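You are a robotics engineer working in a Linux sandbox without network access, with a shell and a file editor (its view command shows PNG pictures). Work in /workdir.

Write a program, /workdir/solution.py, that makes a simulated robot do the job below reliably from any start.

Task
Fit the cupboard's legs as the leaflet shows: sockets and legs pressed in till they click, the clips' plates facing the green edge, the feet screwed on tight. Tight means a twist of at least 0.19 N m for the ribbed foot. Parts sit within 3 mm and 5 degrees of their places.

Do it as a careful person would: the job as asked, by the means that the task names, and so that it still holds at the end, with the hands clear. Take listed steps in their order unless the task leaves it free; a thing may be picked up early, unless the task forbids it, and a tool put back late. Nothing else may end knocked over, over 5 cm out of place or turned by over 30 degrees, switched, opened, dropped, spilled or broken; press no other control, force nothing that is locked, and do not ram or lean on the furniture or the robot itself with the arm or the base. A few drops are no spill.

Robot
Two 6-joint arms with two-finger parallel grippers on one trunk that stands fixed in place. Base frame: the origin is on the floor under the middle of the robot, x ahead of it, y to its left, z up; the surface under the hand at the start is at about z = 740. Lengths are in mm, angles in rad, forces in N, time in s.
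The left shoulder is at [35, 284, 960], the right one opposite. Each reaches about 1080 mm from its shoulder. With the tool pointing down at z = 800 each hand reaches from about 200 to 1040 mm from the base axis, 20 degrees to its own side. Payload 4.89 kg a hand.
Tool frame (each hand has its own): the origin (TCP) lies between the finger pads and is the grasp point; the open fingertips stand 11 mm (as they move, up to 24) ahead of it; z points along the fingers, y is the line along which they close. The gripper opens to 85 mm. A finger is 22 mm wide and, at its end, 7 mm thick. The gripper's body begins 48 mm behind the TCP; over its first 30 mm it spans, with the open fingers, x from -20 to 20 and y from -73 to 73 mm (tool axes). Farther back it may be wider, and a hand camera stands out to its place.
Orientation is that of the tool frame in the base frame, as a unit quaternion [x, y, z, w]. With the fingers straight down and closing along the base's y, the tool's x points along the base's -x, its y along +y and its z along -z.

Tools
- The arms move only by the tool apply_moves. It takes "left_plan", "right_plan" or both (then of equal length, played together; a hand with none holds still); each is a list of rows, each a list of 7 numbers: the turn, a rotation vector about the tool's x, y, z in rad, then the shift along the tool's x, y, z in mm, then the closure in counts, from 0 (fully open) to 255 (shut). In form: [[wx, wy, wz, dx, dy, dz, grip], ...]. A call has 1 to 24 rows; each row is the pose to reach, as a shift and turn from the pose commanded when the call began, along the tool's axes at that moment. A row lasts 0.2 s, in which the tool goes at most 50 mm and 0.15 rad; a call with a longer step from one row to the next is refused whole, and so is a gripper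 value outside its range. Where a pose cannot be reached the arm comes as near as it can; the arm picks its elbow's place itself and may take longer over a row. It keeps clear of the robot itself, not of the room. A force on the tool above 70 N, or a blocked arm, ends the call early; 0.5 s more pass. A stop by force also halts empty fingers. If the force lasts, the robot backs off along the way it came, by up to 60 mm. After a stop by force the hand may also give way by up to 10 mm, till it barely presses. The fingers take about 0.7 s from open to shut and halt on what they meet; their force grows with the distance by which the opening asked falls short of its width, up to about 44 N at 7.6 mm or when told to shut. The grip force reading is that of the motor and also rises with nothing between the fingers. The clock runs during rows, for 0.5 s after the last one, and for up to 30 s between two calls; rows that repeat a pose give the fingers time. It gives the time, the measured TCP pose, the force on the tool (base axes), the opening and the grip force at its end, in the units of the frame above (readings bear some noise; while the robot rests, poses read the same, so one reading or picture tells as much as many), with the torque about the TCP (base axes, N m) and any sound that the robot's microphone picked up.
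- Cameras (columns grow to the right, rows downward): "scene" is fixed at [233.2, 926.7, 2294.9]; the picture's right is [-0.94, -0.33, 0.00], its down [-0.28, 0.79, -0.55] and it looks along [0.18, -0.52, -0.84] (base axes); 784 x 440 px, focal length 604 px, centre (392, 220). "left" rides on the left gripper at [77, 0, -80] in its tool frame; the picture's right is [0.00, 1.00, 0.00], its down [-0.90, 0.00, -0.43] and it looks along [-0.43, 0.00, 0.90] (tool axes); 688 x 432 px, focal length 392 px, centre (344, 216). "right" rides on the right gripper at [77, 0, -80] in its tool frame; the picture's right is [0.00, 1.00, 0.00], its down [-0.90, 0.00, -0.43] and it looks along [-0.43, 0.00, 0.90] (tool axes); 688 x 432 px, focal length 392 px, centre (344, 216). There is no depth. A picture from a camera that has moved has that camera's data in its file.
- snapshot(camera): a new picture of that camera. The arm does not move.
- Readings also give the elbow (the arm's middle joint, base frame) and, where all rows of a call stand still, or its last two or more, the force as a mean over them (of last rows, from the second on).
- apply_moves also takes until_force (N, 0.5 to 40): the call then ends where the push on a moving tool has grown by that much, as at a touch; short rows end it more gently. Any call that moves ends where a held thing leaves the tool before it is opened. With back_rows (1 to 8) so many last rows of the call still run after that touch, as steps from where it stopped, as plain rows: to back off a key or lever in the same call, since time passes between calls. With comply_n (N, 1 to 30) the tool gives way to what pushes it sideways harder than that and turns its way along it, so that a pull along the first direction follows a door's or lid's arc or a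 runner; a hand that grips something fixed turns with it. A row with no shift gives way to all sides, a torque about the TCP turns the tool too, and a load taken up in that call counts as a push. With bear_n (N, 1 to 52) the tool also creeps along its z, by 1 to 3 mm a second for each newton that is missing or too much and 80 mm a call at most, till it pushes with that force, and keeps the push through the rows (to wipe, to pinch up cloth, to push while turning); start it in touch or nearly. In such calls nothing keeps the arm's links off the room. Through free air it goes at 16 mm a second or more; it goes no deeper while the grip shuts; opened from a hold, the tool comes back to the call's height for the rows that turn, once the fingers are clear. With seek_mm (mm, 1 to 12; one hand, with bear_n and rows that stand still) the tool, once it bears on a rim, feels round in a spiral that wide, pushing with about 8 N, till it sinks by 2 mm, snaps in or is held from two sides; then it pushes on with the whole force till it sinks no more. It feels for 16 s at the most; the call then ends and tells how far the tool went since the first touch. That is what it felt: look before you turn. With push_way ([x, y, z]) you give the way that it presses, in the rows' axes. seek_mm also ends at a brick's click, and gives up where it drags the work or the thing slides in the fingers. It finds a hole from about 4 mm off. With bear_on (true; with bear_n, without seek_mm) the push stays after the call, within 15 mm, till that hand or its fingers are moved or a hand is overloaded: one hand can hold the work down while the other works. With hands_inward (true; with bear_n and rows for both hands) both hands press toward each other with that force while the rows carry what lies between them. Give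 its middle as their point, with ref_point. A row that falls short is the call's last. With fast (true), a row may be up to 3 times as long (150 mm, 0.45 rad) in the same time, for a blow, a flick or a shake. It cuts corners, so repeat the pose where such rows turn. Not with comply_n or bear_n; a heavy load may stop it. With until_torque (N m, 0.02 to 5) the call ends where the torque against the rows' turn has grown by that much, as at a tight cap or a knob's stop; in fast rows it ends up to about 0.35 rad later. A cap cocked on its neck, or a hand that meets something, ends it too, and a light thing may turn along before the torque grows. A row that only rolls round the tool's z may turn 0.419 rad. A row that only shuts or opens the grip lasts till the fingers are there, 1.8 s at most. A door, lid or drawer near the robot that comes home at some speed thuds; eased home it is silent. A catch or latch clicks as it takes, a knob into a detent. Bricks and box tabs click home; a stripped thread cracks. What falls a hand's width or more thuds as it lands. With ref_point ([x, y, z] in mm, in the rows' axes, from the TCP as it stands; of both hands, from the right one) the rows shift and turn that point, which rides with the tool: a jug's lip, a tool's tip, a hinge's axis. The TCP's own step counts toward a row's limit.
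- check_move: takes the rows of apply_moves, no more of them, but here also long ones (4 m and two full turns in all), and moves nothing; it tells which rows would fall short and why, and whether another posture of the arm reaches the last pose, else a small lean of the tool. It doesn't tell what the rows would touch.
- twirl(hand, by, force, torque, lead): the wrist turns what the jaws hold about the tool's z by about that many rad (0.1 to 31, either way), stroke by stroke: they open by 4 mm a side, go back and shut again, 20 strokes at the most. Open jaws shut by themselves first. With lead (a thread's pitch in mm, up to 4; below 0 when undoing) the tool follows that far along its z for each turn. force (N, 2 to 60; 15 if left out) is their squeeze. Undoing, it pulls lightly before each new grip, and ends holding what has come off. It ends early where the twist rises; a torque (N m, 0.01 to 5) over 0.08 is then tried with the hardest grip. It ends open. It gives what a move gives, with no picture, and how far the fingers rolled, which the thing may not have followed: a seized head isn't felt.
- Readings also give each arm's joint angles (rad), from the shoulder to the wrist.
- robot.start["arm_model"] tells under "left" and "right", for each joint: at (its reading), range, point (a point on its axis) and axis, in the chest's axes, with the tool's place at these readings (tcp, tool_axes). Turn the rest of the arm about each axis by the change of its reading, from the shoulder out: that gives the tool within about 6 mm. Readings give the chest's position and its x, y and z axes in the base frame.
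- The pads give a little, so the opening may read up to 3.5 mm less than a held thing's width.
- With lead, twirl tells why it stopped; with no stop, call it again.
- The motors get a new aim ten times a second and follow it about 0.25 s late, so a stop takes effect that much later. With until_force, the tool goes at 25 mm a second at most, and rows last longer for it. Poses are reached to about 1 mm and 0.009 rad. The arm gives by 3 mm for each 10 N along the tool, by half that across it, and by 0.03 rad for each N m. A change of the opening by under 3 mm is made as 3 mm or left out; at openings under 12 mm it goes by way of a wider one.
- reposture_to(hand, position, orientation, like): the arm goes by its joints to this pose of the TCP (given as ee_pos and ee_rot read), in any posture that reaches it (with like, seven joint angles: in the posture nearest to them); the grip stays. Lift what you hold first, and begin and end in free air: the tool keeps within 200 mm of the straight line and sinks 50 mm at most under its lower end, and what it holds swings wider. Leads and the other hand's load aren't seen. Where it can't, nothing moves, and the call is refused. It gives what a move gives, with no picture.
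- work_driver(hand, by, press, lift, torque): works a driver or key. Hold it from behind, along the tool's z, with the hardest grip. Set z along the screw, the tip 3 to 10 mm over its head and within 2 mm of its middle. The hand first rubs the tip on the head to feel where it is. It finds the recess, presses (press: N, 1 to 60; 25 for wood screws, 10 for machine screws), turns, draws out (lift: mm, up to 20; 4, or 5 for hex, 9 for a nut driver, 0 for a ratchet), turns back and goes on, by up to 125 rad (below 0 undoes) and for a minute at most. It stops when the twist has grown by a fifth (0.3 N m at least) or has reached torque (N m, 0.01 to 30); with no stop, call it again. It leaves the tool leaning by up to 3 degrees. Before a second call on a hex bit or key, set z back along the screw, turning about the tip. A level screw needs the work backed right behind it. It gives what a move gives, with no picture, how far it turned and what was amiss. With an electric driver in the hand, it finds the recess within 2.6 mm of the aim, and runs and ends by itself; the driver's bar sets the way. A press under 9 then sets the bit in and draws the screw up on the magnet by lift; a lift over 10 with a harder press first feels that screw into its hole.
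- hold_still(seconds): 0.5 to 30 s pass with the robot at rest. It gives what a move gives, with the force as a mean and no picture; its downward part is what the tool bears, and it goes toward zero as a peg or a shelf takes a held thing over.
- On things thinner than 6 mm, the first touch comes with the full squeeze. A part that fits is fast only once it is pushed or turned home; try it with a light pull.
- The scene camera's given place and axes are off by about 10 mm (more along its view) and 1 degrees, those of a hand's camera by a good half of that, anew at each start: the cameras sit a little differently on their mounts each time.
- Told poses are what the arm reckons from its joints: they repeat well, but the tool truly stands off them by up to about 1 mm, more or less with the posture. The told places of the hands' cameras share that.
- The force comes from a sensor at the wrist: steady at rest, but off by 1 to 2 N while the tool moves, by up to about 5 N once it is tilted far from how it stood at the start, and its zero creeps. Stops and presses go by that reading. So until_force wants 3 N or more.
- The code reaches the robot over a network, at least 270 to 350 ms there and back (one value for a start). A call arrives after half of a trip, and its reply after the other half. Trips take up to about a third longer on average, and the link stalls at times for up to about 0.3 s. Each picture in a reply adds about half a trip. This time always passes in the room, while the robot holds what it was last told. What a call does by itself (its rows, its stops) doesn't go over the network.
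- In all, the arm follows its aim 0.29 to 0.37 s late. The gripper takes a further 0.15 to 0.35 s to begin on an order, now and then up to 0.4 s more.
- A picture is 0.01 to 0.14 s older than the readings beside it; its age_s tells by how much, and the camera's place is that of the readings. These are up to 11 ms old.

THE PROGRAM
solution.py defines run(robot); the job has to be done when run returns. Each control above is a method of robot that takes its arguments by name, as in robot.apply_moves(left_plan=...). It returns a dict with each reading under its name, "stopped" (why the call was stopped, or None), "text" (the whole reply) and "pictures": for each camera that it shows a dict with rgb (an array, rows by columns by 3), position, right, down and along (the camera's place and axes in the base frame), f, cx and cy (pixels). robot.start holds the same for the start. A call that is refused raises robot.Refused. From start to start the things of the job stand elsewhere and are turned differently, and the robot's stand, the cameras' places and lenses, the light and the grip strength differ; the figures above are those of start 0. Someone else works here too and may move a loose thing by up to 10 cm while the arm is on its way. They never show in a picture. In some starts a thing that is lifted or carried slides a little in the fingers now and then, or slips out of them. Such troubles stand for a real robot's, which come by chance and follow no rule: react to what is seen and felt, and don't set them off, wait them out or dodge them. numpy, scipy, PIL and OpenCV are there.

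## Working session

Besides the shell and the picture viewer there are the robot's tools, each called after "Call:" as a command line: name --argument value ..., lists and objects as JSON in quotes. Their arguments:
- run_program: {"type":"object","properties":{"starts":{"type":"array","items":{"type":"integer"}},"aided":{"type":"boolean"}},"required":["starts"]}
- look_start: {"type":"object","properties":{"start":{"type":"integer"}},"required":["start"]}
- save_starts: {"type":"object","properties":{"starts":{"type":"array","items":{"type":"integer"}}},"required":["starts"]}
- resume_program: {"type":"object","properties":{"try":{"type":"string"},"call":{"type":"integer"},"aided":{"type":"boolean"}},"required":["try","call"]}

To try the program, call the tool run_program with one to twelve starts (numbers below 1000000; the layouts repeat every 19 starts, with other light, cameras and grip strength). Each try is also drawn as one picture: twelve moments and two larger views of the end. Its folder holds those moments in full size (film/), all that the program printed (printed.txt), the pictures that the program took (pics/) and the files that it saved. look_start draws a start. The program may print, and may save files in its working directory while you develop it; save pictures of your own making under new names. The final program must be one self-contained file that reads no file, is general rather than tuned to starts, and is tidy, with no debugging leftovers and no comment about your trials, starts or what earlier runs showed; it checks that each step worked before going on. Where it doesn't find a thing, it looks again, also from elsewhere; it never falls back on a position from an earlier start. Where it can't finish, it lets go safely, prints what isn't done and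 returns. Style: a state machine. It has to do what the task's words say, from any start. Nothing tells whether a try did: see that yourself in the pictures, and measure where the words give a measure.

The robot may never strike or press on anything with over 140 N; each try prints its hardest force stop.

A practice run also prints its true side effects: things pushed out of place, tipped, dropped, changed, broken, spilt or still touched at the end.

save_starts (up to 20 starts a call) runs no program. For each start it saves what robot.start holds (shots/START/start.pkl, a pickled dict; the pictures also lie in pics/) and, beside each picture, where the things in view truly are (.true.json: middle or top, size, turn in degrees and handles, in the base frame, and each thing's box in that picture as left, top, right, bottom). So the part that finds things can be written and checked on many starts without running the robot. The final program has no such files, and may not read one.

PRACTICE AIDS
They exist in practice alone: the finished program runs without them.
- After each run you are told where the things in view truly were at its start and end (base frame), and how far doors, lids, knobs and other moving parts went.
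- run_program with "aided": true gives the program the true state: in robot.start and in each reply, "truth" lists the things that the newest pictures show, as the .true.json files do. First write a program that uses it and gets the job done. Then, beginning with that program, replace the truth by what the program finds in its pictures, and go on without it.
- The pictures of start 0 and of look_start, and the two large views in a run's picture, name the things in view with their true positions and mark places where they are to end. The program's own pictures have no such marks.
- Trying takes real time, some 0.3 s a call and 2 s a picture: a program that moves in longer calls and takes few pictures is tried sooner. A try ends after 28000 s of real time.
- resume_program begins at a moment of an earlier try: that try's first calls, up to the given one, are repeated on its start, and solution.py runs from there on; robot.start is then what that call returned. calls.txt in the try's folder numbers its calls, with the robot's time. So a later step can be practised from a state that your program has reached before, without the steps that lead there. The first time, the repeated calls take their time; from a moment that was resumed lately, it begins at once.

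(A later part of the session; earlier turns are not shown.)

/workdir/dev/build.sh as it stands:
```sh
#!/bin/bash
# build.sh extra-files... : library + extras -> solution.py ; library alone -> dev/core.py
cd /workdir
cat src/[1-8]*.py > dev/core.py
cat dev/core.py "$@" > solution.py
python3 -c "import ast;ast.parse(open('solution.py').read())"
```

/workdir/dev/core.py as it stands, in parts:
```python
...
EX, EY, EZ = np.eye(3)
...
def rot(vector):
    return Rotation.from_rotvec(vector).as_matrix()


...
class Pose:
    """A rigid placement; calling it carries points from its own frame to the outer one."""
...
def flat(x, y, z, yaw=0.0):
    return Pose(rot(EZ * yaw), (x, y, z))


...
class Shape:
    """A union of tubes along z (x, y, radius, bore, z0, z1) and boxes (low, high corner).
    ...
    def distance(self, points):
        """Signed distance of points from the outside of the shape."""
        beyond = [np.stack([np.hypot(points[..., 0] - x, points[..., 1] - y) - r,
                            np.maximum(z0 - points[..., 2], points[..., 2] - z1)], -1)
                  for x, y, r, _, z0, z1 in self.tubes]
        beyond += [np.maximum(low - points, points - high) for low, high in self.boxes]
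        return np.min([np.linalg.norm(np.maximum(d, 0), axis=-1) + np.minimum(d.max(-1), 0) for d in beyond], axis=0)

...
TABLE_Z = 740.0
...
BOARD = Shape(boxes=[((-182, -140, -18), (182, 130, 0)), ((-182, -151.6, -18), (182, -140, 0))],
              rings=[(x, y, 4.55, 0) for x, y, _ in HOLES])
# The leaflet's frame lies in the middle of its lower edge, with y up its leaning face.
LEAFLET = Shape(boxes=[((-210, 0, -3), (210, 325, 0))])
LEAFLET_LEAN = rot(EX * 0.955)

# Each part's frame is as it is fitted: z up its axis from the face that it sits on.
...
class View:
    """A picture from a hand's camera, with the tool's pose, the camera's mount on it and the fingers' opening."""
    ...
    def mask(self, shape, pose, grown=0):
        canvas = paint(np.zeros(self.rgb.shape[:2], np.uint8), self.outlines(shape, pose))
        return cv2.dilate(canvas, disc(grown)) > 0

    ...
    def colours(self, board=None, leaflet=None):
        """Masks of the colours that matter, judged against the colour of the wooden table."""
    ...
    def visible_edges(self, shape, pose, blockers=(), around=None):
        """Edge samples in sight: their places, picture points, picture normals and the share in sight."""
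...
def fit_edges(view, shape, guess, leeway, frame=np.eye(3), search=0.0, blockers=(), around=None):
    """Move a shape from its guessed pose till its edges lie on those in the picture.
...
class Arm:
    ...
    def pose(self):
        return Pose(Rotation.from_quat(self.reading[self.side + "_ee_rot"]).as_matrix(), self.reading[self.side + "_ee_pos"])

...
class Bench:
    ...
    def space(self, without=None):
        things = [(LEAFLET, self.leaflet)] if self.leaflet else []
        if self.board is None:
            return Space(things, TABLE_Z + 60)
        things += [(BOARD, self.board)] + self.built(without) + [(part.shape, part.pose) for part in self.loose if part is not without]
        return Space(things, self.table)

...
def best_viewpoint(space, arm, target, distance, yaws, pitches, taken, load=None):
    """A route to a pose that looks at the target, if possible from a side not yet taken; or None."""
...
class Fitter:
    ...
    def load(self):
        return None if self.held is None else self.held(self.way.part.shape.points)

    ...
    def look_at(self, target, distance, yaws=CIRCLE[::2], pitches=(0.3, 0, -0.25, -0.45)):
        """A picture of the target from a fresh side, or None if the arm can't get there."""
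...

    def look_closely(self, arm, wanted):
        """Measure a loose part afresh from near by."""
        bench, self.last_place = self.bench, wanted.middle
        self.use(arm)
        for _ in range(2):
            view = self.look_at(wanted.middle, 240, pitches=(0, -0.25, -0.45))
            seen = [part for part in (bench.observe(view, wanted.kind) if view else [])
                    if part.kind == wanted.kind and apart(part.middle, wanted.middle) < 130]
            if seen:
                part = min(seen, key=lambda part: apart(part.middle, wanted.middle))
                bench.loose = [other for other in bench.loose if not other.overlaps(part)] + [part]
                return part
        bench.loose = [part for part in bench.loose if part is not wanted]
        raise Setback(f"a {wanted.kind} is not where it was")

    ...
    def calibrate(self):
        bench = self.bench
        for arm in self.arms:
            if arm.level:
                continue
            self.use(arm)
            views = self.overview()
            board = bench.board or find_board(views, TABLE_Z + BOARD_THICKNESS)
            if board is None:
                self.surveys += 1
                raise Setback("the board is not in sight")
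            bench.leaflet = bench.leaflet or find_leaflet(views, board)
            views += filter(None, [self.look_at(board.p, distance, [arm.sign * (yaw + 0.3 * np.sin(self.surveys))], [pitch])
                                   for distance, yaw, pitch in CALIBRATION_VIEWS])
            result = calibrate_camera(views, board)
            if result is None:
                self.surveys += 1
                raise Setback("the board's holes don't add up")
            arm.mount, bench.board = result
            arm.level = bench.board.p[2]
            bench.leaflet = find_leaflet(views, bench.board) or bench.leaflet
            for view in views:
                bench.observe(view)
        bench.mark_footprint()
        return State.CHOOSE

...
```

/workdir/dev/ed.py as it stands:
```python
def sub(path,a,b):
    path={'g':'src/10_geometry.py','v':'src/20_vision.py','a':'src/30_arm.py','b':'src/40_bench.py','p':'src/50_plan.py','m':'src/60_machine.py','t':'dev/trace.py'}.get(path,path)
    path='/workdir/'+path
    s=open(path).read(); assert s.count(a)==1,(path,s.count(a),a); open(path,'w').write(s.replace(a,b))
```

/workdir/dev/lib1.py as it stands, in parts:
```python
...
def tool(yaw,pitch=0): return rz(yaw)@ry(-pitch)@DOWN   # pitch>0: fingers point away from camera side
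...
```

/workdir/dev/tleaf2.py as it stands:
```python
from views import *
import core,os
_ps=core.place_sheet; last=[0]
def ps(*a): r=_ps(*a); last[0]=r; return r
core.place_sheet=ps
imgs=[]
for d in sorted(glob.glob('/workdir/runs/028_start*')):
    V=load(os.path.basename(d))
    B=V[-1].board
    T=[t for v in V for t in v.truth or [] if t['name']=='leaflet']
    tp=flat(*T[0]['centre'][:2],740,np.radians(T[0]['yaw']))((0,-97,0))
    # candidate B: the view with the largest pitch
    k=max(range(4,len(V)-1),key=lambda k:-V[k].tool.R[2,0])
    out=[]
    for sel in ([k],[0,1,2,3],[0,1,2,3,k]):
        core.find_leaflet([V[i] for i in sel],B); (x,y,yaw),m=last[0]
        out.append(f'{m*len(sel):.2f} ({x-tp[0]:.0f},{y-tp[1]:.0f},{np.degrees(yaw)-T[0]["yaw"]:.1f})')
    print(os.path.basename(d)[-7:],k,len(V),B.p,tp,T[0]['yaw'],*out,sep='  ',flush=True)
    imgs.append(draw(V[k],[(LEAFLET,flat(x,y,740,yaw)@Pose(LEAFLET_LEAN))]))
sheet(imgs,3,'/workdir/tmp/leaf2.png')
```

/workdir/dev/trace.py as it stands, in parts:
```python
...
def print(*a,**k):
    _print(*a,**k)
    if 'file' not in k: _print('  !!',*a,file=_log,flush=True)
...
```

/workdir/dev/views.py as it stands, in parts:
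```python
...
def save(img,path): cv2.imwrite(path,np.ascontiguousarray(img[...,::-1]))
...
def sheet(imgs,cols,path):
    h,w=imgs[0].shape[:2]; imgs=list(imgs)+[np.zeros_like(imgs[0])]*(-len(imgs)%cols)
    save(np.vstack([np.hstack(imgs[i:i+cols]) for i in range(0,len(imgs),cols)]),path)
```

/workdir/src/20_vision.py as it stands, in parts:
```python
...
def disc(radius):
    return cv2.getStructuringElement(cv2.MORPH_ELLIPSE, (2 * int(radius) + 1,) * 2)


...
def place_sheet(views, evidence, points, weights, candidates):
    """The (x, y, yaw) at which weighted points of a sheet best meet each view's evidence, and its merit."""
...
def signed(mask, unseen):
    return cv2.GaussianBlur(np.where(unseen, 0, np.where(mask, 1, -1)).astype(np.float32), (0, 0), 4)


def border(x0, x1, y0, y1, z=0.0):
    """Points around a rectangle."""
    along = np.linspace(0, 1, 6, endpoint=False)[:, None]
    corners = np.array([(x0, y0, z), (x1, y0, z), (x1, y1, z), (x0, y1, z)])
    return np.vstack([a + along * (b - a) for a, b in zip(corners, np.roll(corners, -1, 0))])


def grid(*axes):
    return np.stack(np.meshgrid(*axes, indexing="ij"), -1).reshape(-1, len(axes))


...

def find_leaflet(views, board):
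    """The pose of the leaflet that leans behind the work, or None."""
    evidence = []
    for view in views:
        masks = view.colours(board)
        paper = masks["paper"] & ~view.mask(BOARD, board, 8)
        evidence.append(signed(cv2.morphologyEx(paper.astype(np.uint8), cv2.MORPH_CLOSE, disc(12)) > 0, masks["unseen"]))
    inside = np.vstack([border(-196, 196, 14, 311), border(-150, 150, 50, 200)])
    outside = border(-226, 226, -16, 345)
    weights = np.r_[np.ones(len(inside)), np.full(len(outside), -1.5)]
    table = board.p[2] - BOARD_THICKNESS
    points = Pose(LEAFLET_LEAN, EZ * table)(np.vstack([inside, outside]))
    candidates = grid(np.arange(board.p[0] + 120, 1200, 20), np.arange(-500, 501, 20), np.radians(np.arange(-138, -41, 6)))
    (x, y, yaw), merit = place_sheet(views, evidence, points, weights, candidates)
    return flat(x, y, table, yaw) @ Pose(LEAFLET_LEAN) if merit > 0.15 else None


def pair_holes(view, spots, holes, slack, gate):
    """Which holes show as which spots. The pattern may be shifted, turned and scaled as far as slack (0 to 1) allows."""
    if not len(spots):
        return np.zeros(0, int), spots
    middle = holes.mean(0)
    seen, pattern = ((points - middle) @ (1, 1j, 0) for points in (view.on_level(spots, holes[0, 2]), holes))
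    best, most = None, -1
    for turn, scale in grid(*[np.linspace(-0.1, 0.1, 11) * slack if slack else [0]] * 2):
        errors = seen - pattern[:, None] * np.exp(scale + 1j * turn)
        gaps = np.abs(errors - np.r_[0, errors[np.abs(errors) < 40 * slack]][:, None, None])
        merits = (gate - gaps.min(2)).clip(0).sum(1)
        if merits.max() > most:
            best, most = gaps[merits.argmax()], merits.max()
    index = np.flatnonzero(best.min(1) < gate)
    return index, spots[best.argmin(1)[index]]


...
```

View /workdir/tmp/leaf3.png

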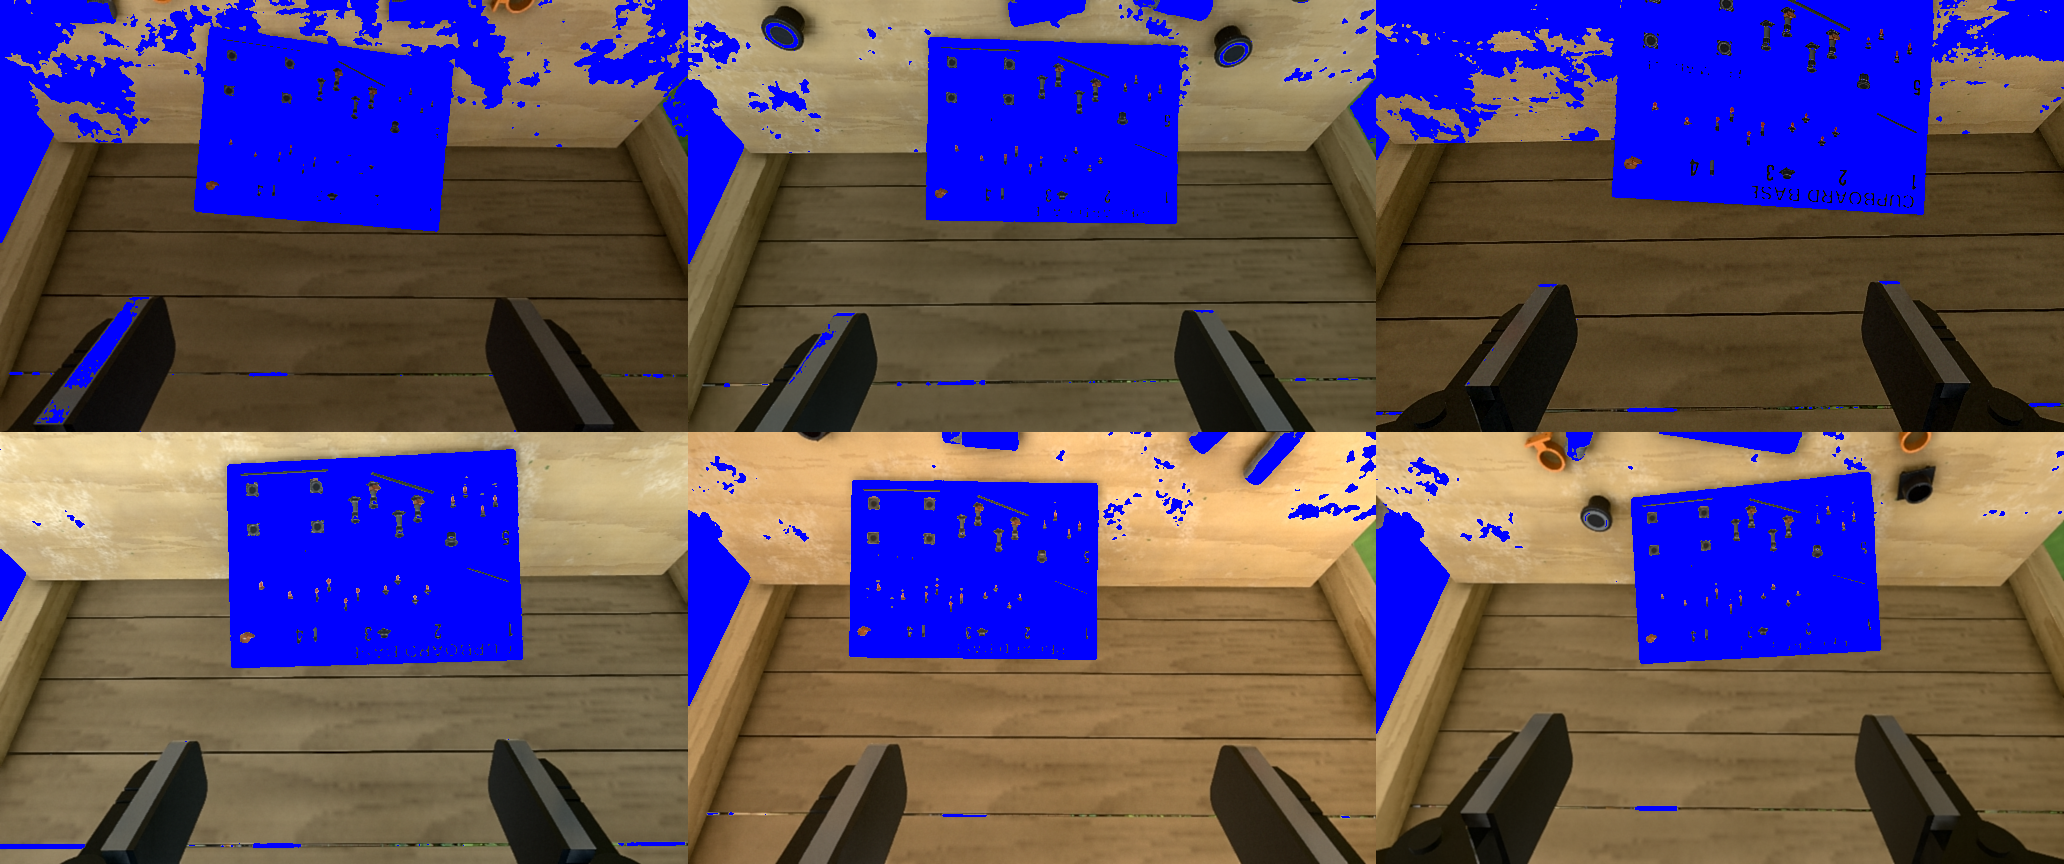

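```bash
cd /workdir/dev; python3 - <<'EOF'
from ed import sub
sub('g','''BOARD_THICKNESS = 18.0
''','''WORKTOP = Shape(boxes=[((280, -750, TABLE_Z - 1), (1150, 750, TABLE_Z))])    # where things are looked for
BOARD_THICKNESS = 18.0
''')
sub('v','''        pixels = image[::3, ::3][~(unseen | on_board | on_leaflet)[::3, ::3]]
''','''        pixels = image[::3, ::3][(self.mask(WORKTOP, Pose()) & ~(unseen | on_board | on_leaflet))[::3, ::3]]
''')
EOF
bash build.sh
cat > tleaf3.py <<'EOF'
from views import *
import core,os
imgs=[];masks=[]
for d in sorted(glob.glob('/workdir/runs/028_start*')):
    V=load(os.path.basename(d))
    B=V[-1].board
    T=[t for v in V for t in v.truth or [] if t['name']=='leaflet'][0]
    k=max(range(4,len(V)-1),key=lambda k:-V[k].tool.R[2,0])
    v=V[k]
    m=v.colours(B)
    img=v.rgb.copy(); img[m['paper']]=(0,0,255); masks.append(img)
    best=[]
    for H,lean in ((325,.955),(315,1.0),(305,1.047),(297,1.1)):
        S=Shape(boxes=[((-210,0,-0.5),(210,H,0))])
        g=flat(*T['centre'][:2],740,np.radians(T['yaw']))@Pose(p=(0,-97,0))@Pose(rot(EX*lean))
        f=fit_edges(v,S,g,(20,20,5,.02,.02,.05),search=20)
        for _ in range(3): f=fit_edges(v,S,f.pose,(20,20,5,.1,.1,.1),search=0)
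        best.append(f'{H}: {f.score:.2f} d={f.pose.p-g.p} lean={np.arcsin(f.pose.R[2,1]):.3f} top={f.pose((0,H,0))[2]:.0f}')
    print(os.path.basename(d),*best,sep='\n   ')
sheet(masks,3,'/workdir/tmp/leaf3.png')
EOF
python3 tleaf3.py; python3 tleaf2.py
```

```text
028_start26
   325: 0.82 d=[-12.7    3.38   1.52] lean=0.939 top=1004
   315: 0.87 d=[  4.07  -2.04 -22.6 ] lean=1.053 top=991
   305: 0.92 d=[-12.25 -11.15  -2.74] lean=1.082 top=1007
   297: 0.87 d=[-14.51 -17.18   7.  ] lean=1.041 top=1003
028_start30
   325: 0.63 d=[  4.69  -5.92 -16.63] lean=1.095 top=1012
   315: 0.84 d=[ 19.41 -13.43 -13.61] lean=1.084 top=1005
   305: 0.93 d=[ 5.17 -7.06  6.12] lean=1.094 top=1017
   297: 0.93 d=[-5.21 -5.93 20.93] lean=1.019 top=1014
028_start32
   325: 0.86 d=[-10.26  -0.35 -15.91] lean=1.003 top=998
   315: 0.87 d=[-6.34 -0.38 -6.54] lean=1.000 top=998
   305: 1.00 d=[ 0.55 -1.66  1.37] lean=1.061 top=1008
   297: 1.00 d=[ 4.48 -2.13  8.32] lean=1.061 top=1007
028_start33
   325: 0.86 d=[13.14 -3.    3.11] lean=1.014 top=1019
   315: 0.80 d=[ -2.39 -11.12   0.77] lean=1.063 top=1016
   305: 0.86 d=[12.08  2.34  4.  ] lean=1.095 top=1015
   297: 0.88 d=[ 2.71  2.18 18.33] lean=1.026 top=1012
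028_start34
   325: 0.60 d=[-12.34   6.3   -7.24] lean=0.974 top=1002
   315: 0.86 d=[ 15.64  13.29 -12.83] lean=1.076 top=1004
   305: 0.90 d=[0.73 9.07 6.75] lean=1.092 top=1017
   297: 0.80 d=[-2.36  8.43 10.82] lean=1.069 top=1011
028_start37
   325: 0.78 d=[-2.55  2.48  4.63] lean=1.052 top=1027
   315: 0.77 d=[-10.67   7.54  -7.64] lean=1.055 top=1006
   305: 0.92 d=[ 3.34  3.37 -3.38] lean=1.095 top=1008
   297: 0.91 d=[-8.1   1.56 12.2 ] lean=1.013 top=1004
start26  5  7  [646.   -51.87 758.  ]  [922.19 -56.83 740.  ]  -99.0  0.73 (-22,-9,-0.3)  0.66 (-12,-19,0.7)  1.32 (-14,-15,0.3)
start30  5  7  [701.   47.1 758. ]  [947.06  93.39 740.  ]  -92.0  0.74 (-2,-7,0.5)  0.59 (8,-7,-0.7)  1.29 (4,-7,-0.3)
start32  4  6  [766.   -31.87 758.  ]  [976.94  59.5  740.  ]  -98.0  0.63 (-23,-11,5.4)  0.49 (-11,19,-10.8)  1.04 (-39,9,-1.7)
start33  4  6  [755.   2. 758.]  [1019.13   33.92  740.  ]  -87.0  0.74 (6,2,0.1)  0.48 (10,144,-0.3)  1.15 (8,2,0.8)
start34  5  7  [594. -45. 758.]  [ 857.01 -151.31  740.  ]  -91.0  0.73 (-7,7,-0.1)  0.60 (37,3,13.0)  1.32 (-1,3,-0.5)
start37  5  7  [685.06 -11.91 758.  ]  [961.94  29.5  740.  ]  -82.0  0.72 (-7,2,-0.6)  0.61 (-9,-2,0.2)  1.33 (-9,-2,0.2)
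```

View /workdir/tmp/leaf3.png

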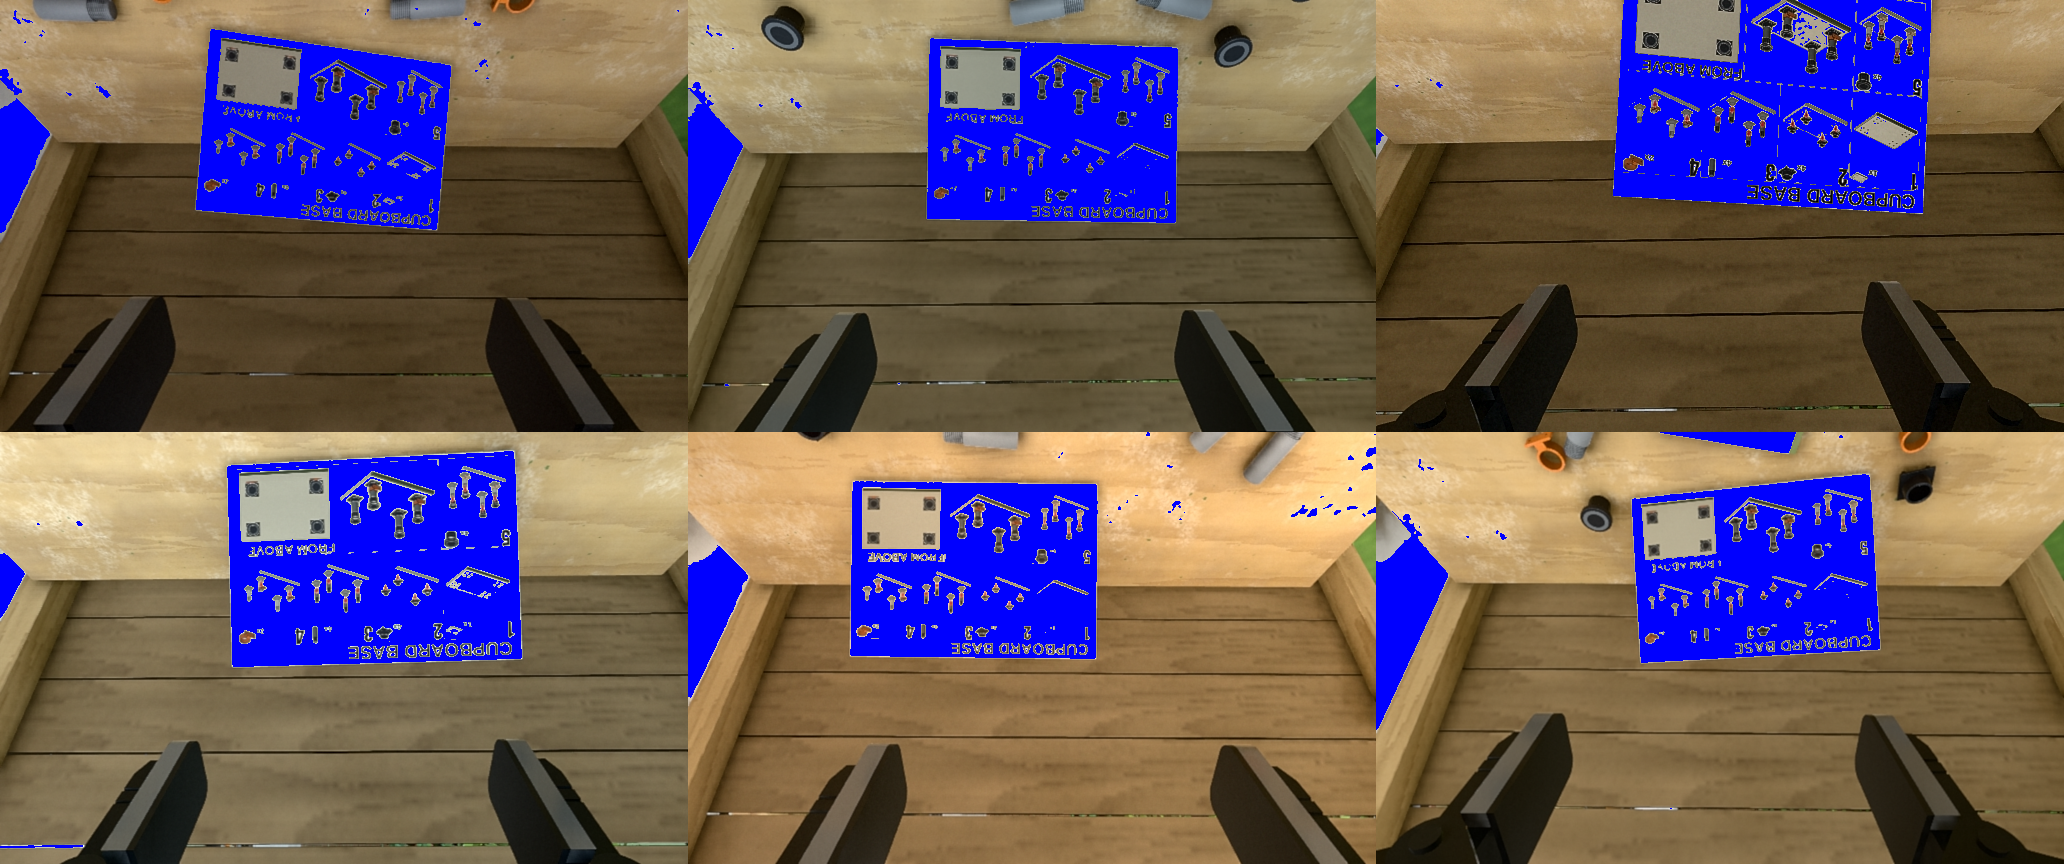

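```bash
cd /workdir/dev; python3 - <<'EOF'
from ed import sub
sub('g','''LEAFLET = Shape(boxes=[((-210, 0, -3), (210, 325, 0))])
LEAFLET_LEAN = rot(EX * 0.955)
''','''LEAFLET = Shape(boxes=[((-210, 0, -2), (210, 302, 0))])
LEAFLET_LEAN = rot(EX * 1.075)
''')
s=open('/workdir/src/20_vision.py').read()
a=s.index('def find_leaflet'); b=s.index('def pair_holes')
s=s[:a]+'''def find_leaflet(view, board):
    """The pose of the leaflet that leans behind the work, or None."""
    masks = view.colours(board)
    paper = (masks["paper"] & ~view.mask(BOARD, board, 8)).astype(np.uint8)
    evidence = signed(cv2.morphologyEx(paper, cv2.MORPH_CLOSE, disc(12)) > 0, masks["unseen"])
    inside = np.vstack([border(-196, 196, 14, 288), border(-150, 150, 50, 200)])
    outside = border(-226, 226, -16, 320)
    weights = np.r_[np.ones(len(inside)), np.full(len(outside), -1.5)]
    table = board.p[2] - BOARD_THICKNESS
    points = Pose(LEAFLET_LEAN, EZ * table)(np.vstack([inside, outside]))
    candidates = grid(np.arange(board.p[0] + 120, 1200, 20), np.arange(-500, 501, 20), np.radians(np.arange(-138, -41, 6)))
    (x, y, yaw), merit = place_sheet([view], [evidence], points, weights, candidates)
    if merit < 0.5:
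        return None
    rough = flat(x, y, table, yaw) @ Pose(LEAFLET_LEAN)
    return fit_edges(view, LEAFLET, rough, (10, 10, 2, 0.005, 0.005, 0.05), search=10).pose


'''+s[b:]
open('/workdir/src/20_vision.py','w').write(s)
sub('m','''            bench.leaflet = bench.leaflet or find_leaflet(views, board)
''','''            ahead = self.look_for_leaflet(board)
''')
sub('m','''            bench.leaflet = find_leaflet(views, bench.board) or bench.leaflet
''','''            if ahead:
                ahead.mount = arm.mount
                bench.leaflet = find_leaflet(ahead, bench.board) or bench.leaflet
''')
sub('m','''    def look_closely(self, arm, wanted):''','''    def look_for_leaflet(self, board):
        """Look over the board toward the back of the table; gives the picture that shows the leaflet, or None."""
        for side in (0, 1, -1):
            view = self.look_at(board.p + (360, 150 * side, 190), 560, [0.2 * side], (0.5, 0.6))
            if view and (leaflet := find_leaflet(view, board)):
                self.bench.leaflet = leaflet
                return view
        return None

    def look_closely(self, arm, wanted):''')
EOF
bash build.sh; sed -n 1,40p testplan.py; cat trace.py
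```

```text
from data import *
import json,time
class R: pass
def load(s):
    r=R(); r.start=pickle.load(open(f'/workdir/shots/{s}/start.pkl','rb'))
    arms=[Arm(r,x) for x in ('left','right')]
    b=Bench(); T={}
    for c in ['scene','left','right']:
        for t in json.load(open(f'/workdir/shots/{s}/pics/000_{c}.true.json'))['things']: T[t['name']]=t
    t=T['cupboard base']; b.board=flat(*t['centre'][:2],758,np.radians(t['yaw']))@Pose(p=EY*10.5)
    if 'leaflet' in T:
        t=T['leaflet']; b.leaflet=flat(*t['centre'][:2],740,np.radians(t['yaw']))@Pose(LEAFLET_LEAN,(0,-97,0))
    else: b.leaflet=flat(b.board.p[0]+255,b.board.p[1],740,-np.pi/2)@Pose(LEAFLET_LEAN)
    for k,c,y in truth(s):
        b.loose.append(Part(k,resting(k,rot(EZ*y)@RESTS[k][0],c,740),1.7))
    b.mark_footprint()
    return arms,b
if __name__=='__main__':
  for s in map(int,sys.argv[1:]):
    arms,b=load(s); out=[]; t0=time.time(); cur=arms[0]
    while b.due():
        kind=b.due()[0].kind; parts=[p for p in b.loose if p.kind==kind]
        if not parts:
            for x in b.due(): x.filled=x.done=x.fast=True
            out.append('none'); continue
        G=[g for p in parts for a in arms if (g:=direct_grasp(b,a,p))]
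        if G:
            g=min(G,key=lambda g:g.cost+(g.arm is not cur)*.7); goal=best_slot(b,g,g.held); cur=g.arm
            out.append(f'{kind[0]}{g.arm.side[0].upper()}{np.degrees(lean(g.tool)):.0f}/{g.cost:.1f}')
            goal.slot.filled=goal.slot.done=goal.slot.fast=True; b.loose.remove(g.part)
        else:
            p=parts[0]; gs=grasps(b,arms,p); goal=None
            for g in gs[:40:8]:
                goal=best_stopover(b,arms,g,g.held)
                if goal: break
            if goal: out.append(f'STAGE {kind}'); p.pose=goal.pose
            else: out.append(f'FAIL {kind} {p.middle.round()} {len(gs)}'); b.loose.remove(p)
    print(s,'%.0fs'%(time.time()-t0),' '.join(out),flush=True)


# ---- development tracing
import pickle, time
np.set_printoptions(precision=1,suppress=True,linewidth=200)
_log=open('trace.txt','w'); _pics=[]
def T(*a): print(*a,file=_log,flush=True)
def _p(p): return f'{p.p} yaw {np.degrees(p.yaw):.1f} ax {p.axis*100}'
_print=print
def print(*a,**k):
    _print(*a,**k)
    if 'file' not in k: _print('  !!',*a,file=_log,flush=True)
_F=[None]; _state=['']
def _wrap(name):
    f=getattr(Fitter,name)
    def g(self):
        _F[0]=self; _state[0]=name; t=time.process_time(); T(f'[{self.arm.reading["time_s"]:.0f}s #{_n[0]}] {name.upper()} {self.arm.side}')
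        r=f(self)
        if name=='choose' and r is State.APPROACH: w=self.way; T('    ',w.part.kind,'tilt %.0f'%np.degrees(tilt(w.part.pose.R)),w.part.middle,w.arm.side,'lean %.0f open %.0f cost %.1f'%(np.degrees(lean(w.tool)),w.opening,w.cost),'cpu %.1f'%(time.process_time()-t))
        if name in('calibrate','survey','search'): T('    ',[(p.kind,round(np.degrees(tilt(p.pose.R))),p.middle.round()[:2].tolist(),round(p.score,2)) for p in self.bench.loose], _p(self.bench.board), self.bench.leaflet and _p(self.bench.leaflet))
        return r
    setattr(Fitter,name,g)
for _s in State: _wrap(_s.name.lower())
_n=[0]; _call=Arm.call
def call(self,control,**a):
    r=_call(self,control,**a); _n[0]+=1
    h=[l for l in r['text'].split('\n') if l.startswith(('heard','stopped','fingers rolled')) or 'reach' in l]
    st=_F[0]
    if h or 'until_force' in a or abs(self.force).max()>6 or _state[0]=='tighten' and abs(self.twist)>.12: T('      ',control,self.pose.p,'F',self.force,'tw',self.twist,'gap',self.gap,[x[:90] for x in h if 'changed by as much' not in x])
    return r
Arm.call=call
def look(self):
    r=self.robot.snapshot(camera=self.side); _n[0]+=1
    view=View(r['pictures'][self.side],told_camera(r['pictures'][self.side])@self.told_mount.inv(),self.mount,self.gap)
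    miss=self.aim.inv()@view.tool
    self.aim=self.aim@Pose(rot(0.5*rotvec(miss.R)),0.5*miss.p)
    b=_F[0].bench; view.n=len(_pics)
    _pics.append(dict(pic={k:(cv2.imencode('.png',v,[cv2.IMWRITE_PNG_COMPRESSION,1])[1] if k=='rgb' else v) for k,v in r['pictures'][self.side].items()},tool=(view.tool.R,view.tool.p),mount=(self.mount.R,self.mount.p),gap=self.gap,truth=r.get('truth'),side=self.side,
        board=b.board and (b.board.R,b.board.p),held=_F[0].held and (_F[0].held.R,_F[0].held.p),slots=[(s.filled,s.fast,s.done) for s in b.slots]))
    T('       look',view.n,'miss',miss.p); _last[0]=r.get('truth')
    return view
_last=[None]
Arm.look=look
def _truth(c):
    if not _last[0]: return ''
    t=min(_last[0],key=lambda t:np.linalg.norm(np.array(t['centre'])-c)); return f" | truth {t['name']} {t['centre']} yaw {t['yaw']} tilt {t['tilt']}"
_fh=fit_held; _fp=fit_part; _slid=[0]
def fit_part(*a,**k): _slid[0]=_fp(*a,**k); return _slid[0]
def fit_held(view,kind,held):
    f=_fh(view,kind,held); kind+=''; d=(view.tool@held).inv()@f.pose; c=f.pose(SHAPES[kind].middle)
    T('       held',kind,'shift',view.tool.R.T@(c-(view.tool@held)(SHAPES[kind].middle)),'turn',np.degrees(rotvec(d.R)),'score %.2f'%f.score,'SWUNG' if f is _slid[0] else 'firm (%.2f)'%_slid[0].score,c,_truth(c)); return f
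_tb=Bench.track_board
def track_board(self,view,corner,blockers=()):
    w=self.board; ok=_tb(self,view,corner,blockers); T('       board',ok,self.board(corner)-w(corner),'%.2f'%np.degrees(self.board.yaw-w.yaw)); return ok
Bench.track_board=track_board
_ms=Bench.measure_slot
def measure_slot(self,view,slot):
    r=_ms(self,view,slot); T('       slot',slot.kind,slot.corner[:2],r and _p(r),_truth(self.board(slot.home(SHAPES[slot.kind].middle)))); return r
Bench.measure_slot=measure_slot
_run=run
def run(robot):
    try: _run(robot)
    finally: pickle.dump(_pics,open('views.pkl','wb'))
```

```bash
cd /workdir/dev; cat > tleaf4.py <<'EOF'
import testplan
from views import *
import core,os,time
for d in sorted(glob.glob('/workdir/runs/028_start*')):
    V=load(os.path.basename(d)); B=V[-1].board
    T=[t for v in V for t in v.truth or [] if t['name']=='leaflet'][0]
    tp=flat(*T['centre'][:2],740,np.radians(T['yaw']))((0,-97,0))
    out=[]
    for k in range(len(V)-1):
        t=time.time(); L=find_leaflet(V[k],B)
        out.append('-' if L is None else f'{k}:{(L.p-tp).round()} {np.degrees(L.yaw)-T["yaw"]:.1f}')
    print(os.path.basename(d),*out,'%.1fs'%(time.time()-t))
for s in range(19):
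    arms,b=testplan.load(s); out=[]
    for arm in arms:
        for side in (0,1,-1):
            tg=b.board.p+(360,150*side,190)
            r=best_viewpoint(b.space(),arm,tg,560,[0.2*side],(0.5,0.6),[])
            if r is None: out.append('none'); continue
            v=View(dict(rgb=np.zeros((432,688,3),np.uint8),f=392,cx=344,cy=216),r[-1],arm.mount,85)
            out.append('%.2f'%v.visible_edges(LEAFLET,b.leaflet)[3])
    print(s,b.board.p[:2].round(),(b.leaflet.p-b.board.p)[:2].round(),*out)
EOF
python3 tleaf4.py
```

```text
028_start26 - - - 3:[-4. -8.  2.] -0.2 4:[-13.  -9.   7.] -0.6 5:[-15. -10.   2.] -0.7 0.1s
028_start30 - - - - 4:[ 17. -12.   2.] 0.8 5:[ 2. -7. 11.] -0.3 0.1s
028_start32 - - - - 4:[14. -5. -3.] 1.3 0.1s
028_start33 - - - - 4:[9. 2. 9.] 0.4 0.1s
028_start34 - - - - 4:[ 6. 11.  0.] 0.3 5:[-2.  9. 12.] 0.2 0.1s
028_start37 - - - - 4:[-1.  2.  2.] -0.5 5:[-0.  3.  2.] -0.6 0.1s
0 [671. -69.] [255.   0.] 1.00 1.00 1.00 1.00 1.00 1.00
1 [642.  50.] [255.   0.] 1.00 1.00 1.00 1.00 1.00 1.00
2 [ 742. -100.] [255.   0.] 1.00 1.00 1.00 1.00 1.00 1.00
3 [692.  50.] [253. 112.] 1.00 1.00 0.77 1.00 1.00 0.77
4 [692.   0.] [255.   0.] 1.00 1.00 1.00 1.00 1.00 1.00
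5 [609.   1.] [255.   0.] 1.00 1.00 1.00 1.00 1.00 1.00
6 [692. -50.] [255.   0.] 1.00 1.00 1.00 1.00 1.00 1.00
7 [653. -41.] [255.   0.] 1.00 1.00 1.00 1.00 1.00 1.00
8 [742.   0.] [255.   0.] 1.00 1.00 1.00 1.00 1.00 1.00
9 [ 742. -100.] [255.   0.] 1.00 1.00 1.00 1.00 1.00 1.00
10 [628. -21.] [271. -25.] 1.00 1.00 1.00 1.00 1.00 1.00
11 [692.  50.] [255.   0.] 1.00 1.00 1.00 1.00 1.00 1.00
12 [716.  13.] [255.   0.] 1.00 1.00 1.00 1.00 1.00 1.00
13 [762. -35.] [255.   0.] 1.00 1.00 1.00 1.00 1.00 1.00
14 [742.   0.] [255.   0.] 1.00 1.00 1.00 1.00 1.00 1.00
15 [592. -50.] [255.   0.] 1.00 1.00 1.00 1.00 1.00 1.00
16 [742.   0.] [255.   0.] 1.00 1.00 1.00 1.00 1.00 1.00
17 [679.  34.] [255.   0.] 1.00 1.00 1.00 1.00 1.00 1.00
18 [688. -14.] [255.   0.] 1.00 1.00 1.00 1.00 1.00 1.00
```

```bash
cd /workdir/dev; cat evalfind.py; grep -h "613\|667" ../runs/027_start34/trace.txt ../runs/023_start29/trace.txt | cut -c1-700 | head; cat > t6.py <<'EOF'
from views import *
V=load('027_start34'); save(V[49].rgb,'/workdir/tmp/ph.png')
EOF
python3 t6.py
```

```text
"""evalfind.py run [first last]: Finder against the truth on the saved views of a run."""
from views import *
import time
NAMES={'leg socket':'socket','grey leg':'leg','orange plinth clip':'clip','ribbed foot':'foot'}
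def bench_of(v,V):
    b=Bench(); b.board=v.board
    for s,(f,fa,d) in zip(b.slots,v.info['slots']): s.filled,s.fast,s.done=f,fa,d
    for w in V:
        for t in w.truth or []:
            if t['name']=='leaflet': b.leaflet=flat(*t['centre'][:2],740,np.radians(t['yaw']))@Pose(LEAFLET_LEAN,(0,-97,0)); return b
    return b
def tile(v,c,parts,txt):
    im=v.rgb.copy()
    for p in parts:
        for u in v.visible_edges(p.shape,p.pose)[1]: im[int(round(u[1])),int(round(u[0]))]=(0,255,0)
    u=v.project(c); k=200/(140*v.pixels_per_mm(c))
    im=cv2.warpAffine(im,np.array([[k,0,100-k*u[0]],[0,k,100-k*u[1]]]),(200,200))
    for i,t in enumerate(txt.split('|')): cv2.putText(im,t,(2,12+12*i),0,.4,(255,0,0),1)
    return im
if __name__=='__main__':
  tiles=[]; S={k:[] for k in SHAPES}; tt=n=0
  for run in sys.argv[1:]:
    V=load(run)
    final={v.info['side']:v.mount for v in V}; first=next(v.board for v in V if v.board)
    for i,v in enumerate(V):
        if v.held or not v.truth or v.camera.axis[2]>-.7: continue
        v.mount=final[v.info['side']]
        if i<24: v.board=V[24].board
        if run=='020_start22' and i>50 or run=='020_start20' and i>75: break
        b=bench_of(v,V); t=time.process_time(); P=b.observe(v); tt+=time.process_time()-t; n+=1
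        T=[t for t in v.truth if t['name'] in NAMES]
        for p in P:
            t=min(T,key=lambda t:apart(t['centre'],p.middle),default=None); d=apart(t['centre'],p.middle) if t else 99
            odd=t and abs(t['tilt']-90*(p.kind=='leg'))>3 and not(p.kind=='clip' and t['tilt']>177)
            if not t or NAMES[t['name']]!=p.kind or d>5 or p.fallen or odd: tiles.append(tile(v,p.middle,[p],f"{run[-2:]}.{i} {p.kind} {np.degrees(tilt(p.pose.R)):.0f}|d{d:.0f} s{p.score:.2f} t{t and t['tilt']}"))
            else: S[p.kind].append((d,p.score,p.detail))
        for t in T:
            c=np.array(t['centre']); k=NAMES[t['name']]
            if any(apart(c,b.board(s.corner))<15 and s.filled for s in b.slots): continue
            ps=resting(k,rot(EZ*np.radians(t['yaw']))@RESTS[k][0],c,t['foot_top_z'][0])
            if v.camera.inv()(c)[2]>60 and v.visible_edges(SHAPES[k],ps,b.built())[3]>.95 and not any(apart(c,p.middle)<20 for p in P): tiles.append(tile(v,c,[],f"{run[-2:]}.{i} MISS {k} t{t['tilt']}"))
  for k,e in S.items():
    e=np.array(e)
    if len(e): print(k,len(e),'err',np.percentile(e[:,0],[50,95]),'score',np.percentile(e[:,1],[1,5,50]),'close',np.percentile(e[e[:,2]>1.3,1],[0,5,50]) if (e[:,2]>1.3).any() else '')
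  print(len(tiles),'odd; time/view %.2f'%(tt/n))
  if tiles: sheet(tiles[:48],8,f'/workdir/tmp/m{sys.argv[1][-2:]}.png')
     leg tilt 90 [497.7 613.6 757.9] left lean 42 open 54 cost 7.3 cpu 0.3
     [('clip', 0, [780.0, -271.0], 1.8), ('clip', 0, [542.0, 350.0], 1.75), ('foot', 0, [536.0, 261.0], 1.82), ('foot', 0, [738.0, -432.0], 1.76), ('leg', 90, [522.0, 667.0], 1.17), ('foot', 0, [954.0, 258.0], 1.71), ('foot', 0, [623.0, -286.0], 1.78)] [629.1 -21.4 759. ] yaw -90.4 ax [  0.   0. 100.] [899.6 -44.  740.2] yaw -80.9 ax [-80.6 -12.8  57.8]
     leg tilt 90 [522.1 667.2 758.3] left lean 40 open 54 cost 5.1 cpu 0.1
[2294s #613] CHOOSE right
[2294s #613] APPROACH right
```

View /workdir/tmp/ph.png

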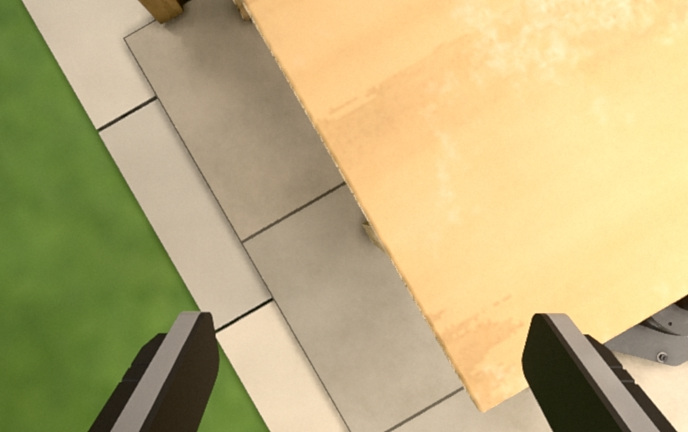

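```bash
cd /workdir/dev; python3 - <<'EOF'
from ed import sub
sub('b','''        return 280 < place[0] < 1150 and abs(place[1]) < 750
''','''        return WORKTOP.distance(np.array([*place[:2], TABLE_Z - 0.5])) < 0
''')
EOF
bash build.sh; (python3 evalfind.py 027_start31 027_start32 & python3 evalfind.py 027_start33 027_start34 & wait); nproc; awk 'length>125{print FILENAME": "FNR": "length}' ../src/*.py
```

```text
socket 33 err [1.29 2.7 ] score [1.21 1.46 1.72] close [1.62 1.63 1.71]
leg 45 err [1.37 3.05] score [1.24 1.4  1.6 ] close [1.32 1.37 1.56]
clip 42 err [0.74 2.36] score [1.5  1.54 1.73] close [1.57 1.61 1.75]
foot 84 err [0.97 2.45] score [1.44 1.58 1.79] close [1.48 1.57 1.78]
12 odd; time/view 3.42
Still running in the background as job /tmp/bash_jobs.1000/c908e318b953 (pid 8168).
```

```bash
cat /tmp/bash_jobs.1000/c908e318b953/stdout; cd /workdir/tmp; python3 -c "
import cv2,numpy as np
a=cv2.imread('m31.png');b=cv2.imread('m33.png');cv2.imwrite('mm.png',np.vstack([a,b]))"
```

```text
socket 33 err [1.29 2.7 ] score [1.21 1.46 1.72] close [1.62 1.63 1.71]
leg 45 err [1.37 3.05] score [1.24 1.4  1.6 ] close [1.32 1.37 1.56]
clip 42 err [0.74 2.36] score [1.5  1.54 1.73] close [1.57 1.61 1.75]
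foot 84 err [0.97 2.45] score [1.44 1.58 1.79] close [1.48 1.57 1.78]
12 odd; time/view 3.42
socket 53 err [0.92 3.79] score [1.2  1.29 1.69] close [1.47 1.5  1.69]
leg 61 err [1.04 3.07] score [1.31 1.36 1.6 ] close [1.33 1.36 1.57]
clip 32 err [0.87 2.43] score [1.53 1.57 1.74] close [1.55 1.58 1.72]
foot 53 err [0.79 2.22] score [1.65 1.71 1.82] close [1.69 1.71 1.84]
15 odd; time/view 4.17
2
../src/20_vision.py: 456: 132
../src/20_vision.py: 461: 127
../src/40_bench.py: 98: 135
../src/50_plan.py: 81: 127
../src/50_plan.py: 89: 130
../src/50_plan.py: 110: 135
../src/50_plan.py: 138: 132
../src/50_plan.py: 170: 127
../src/50_plan.py: 182: 146
../src/50_plan.py: 199: 130
```

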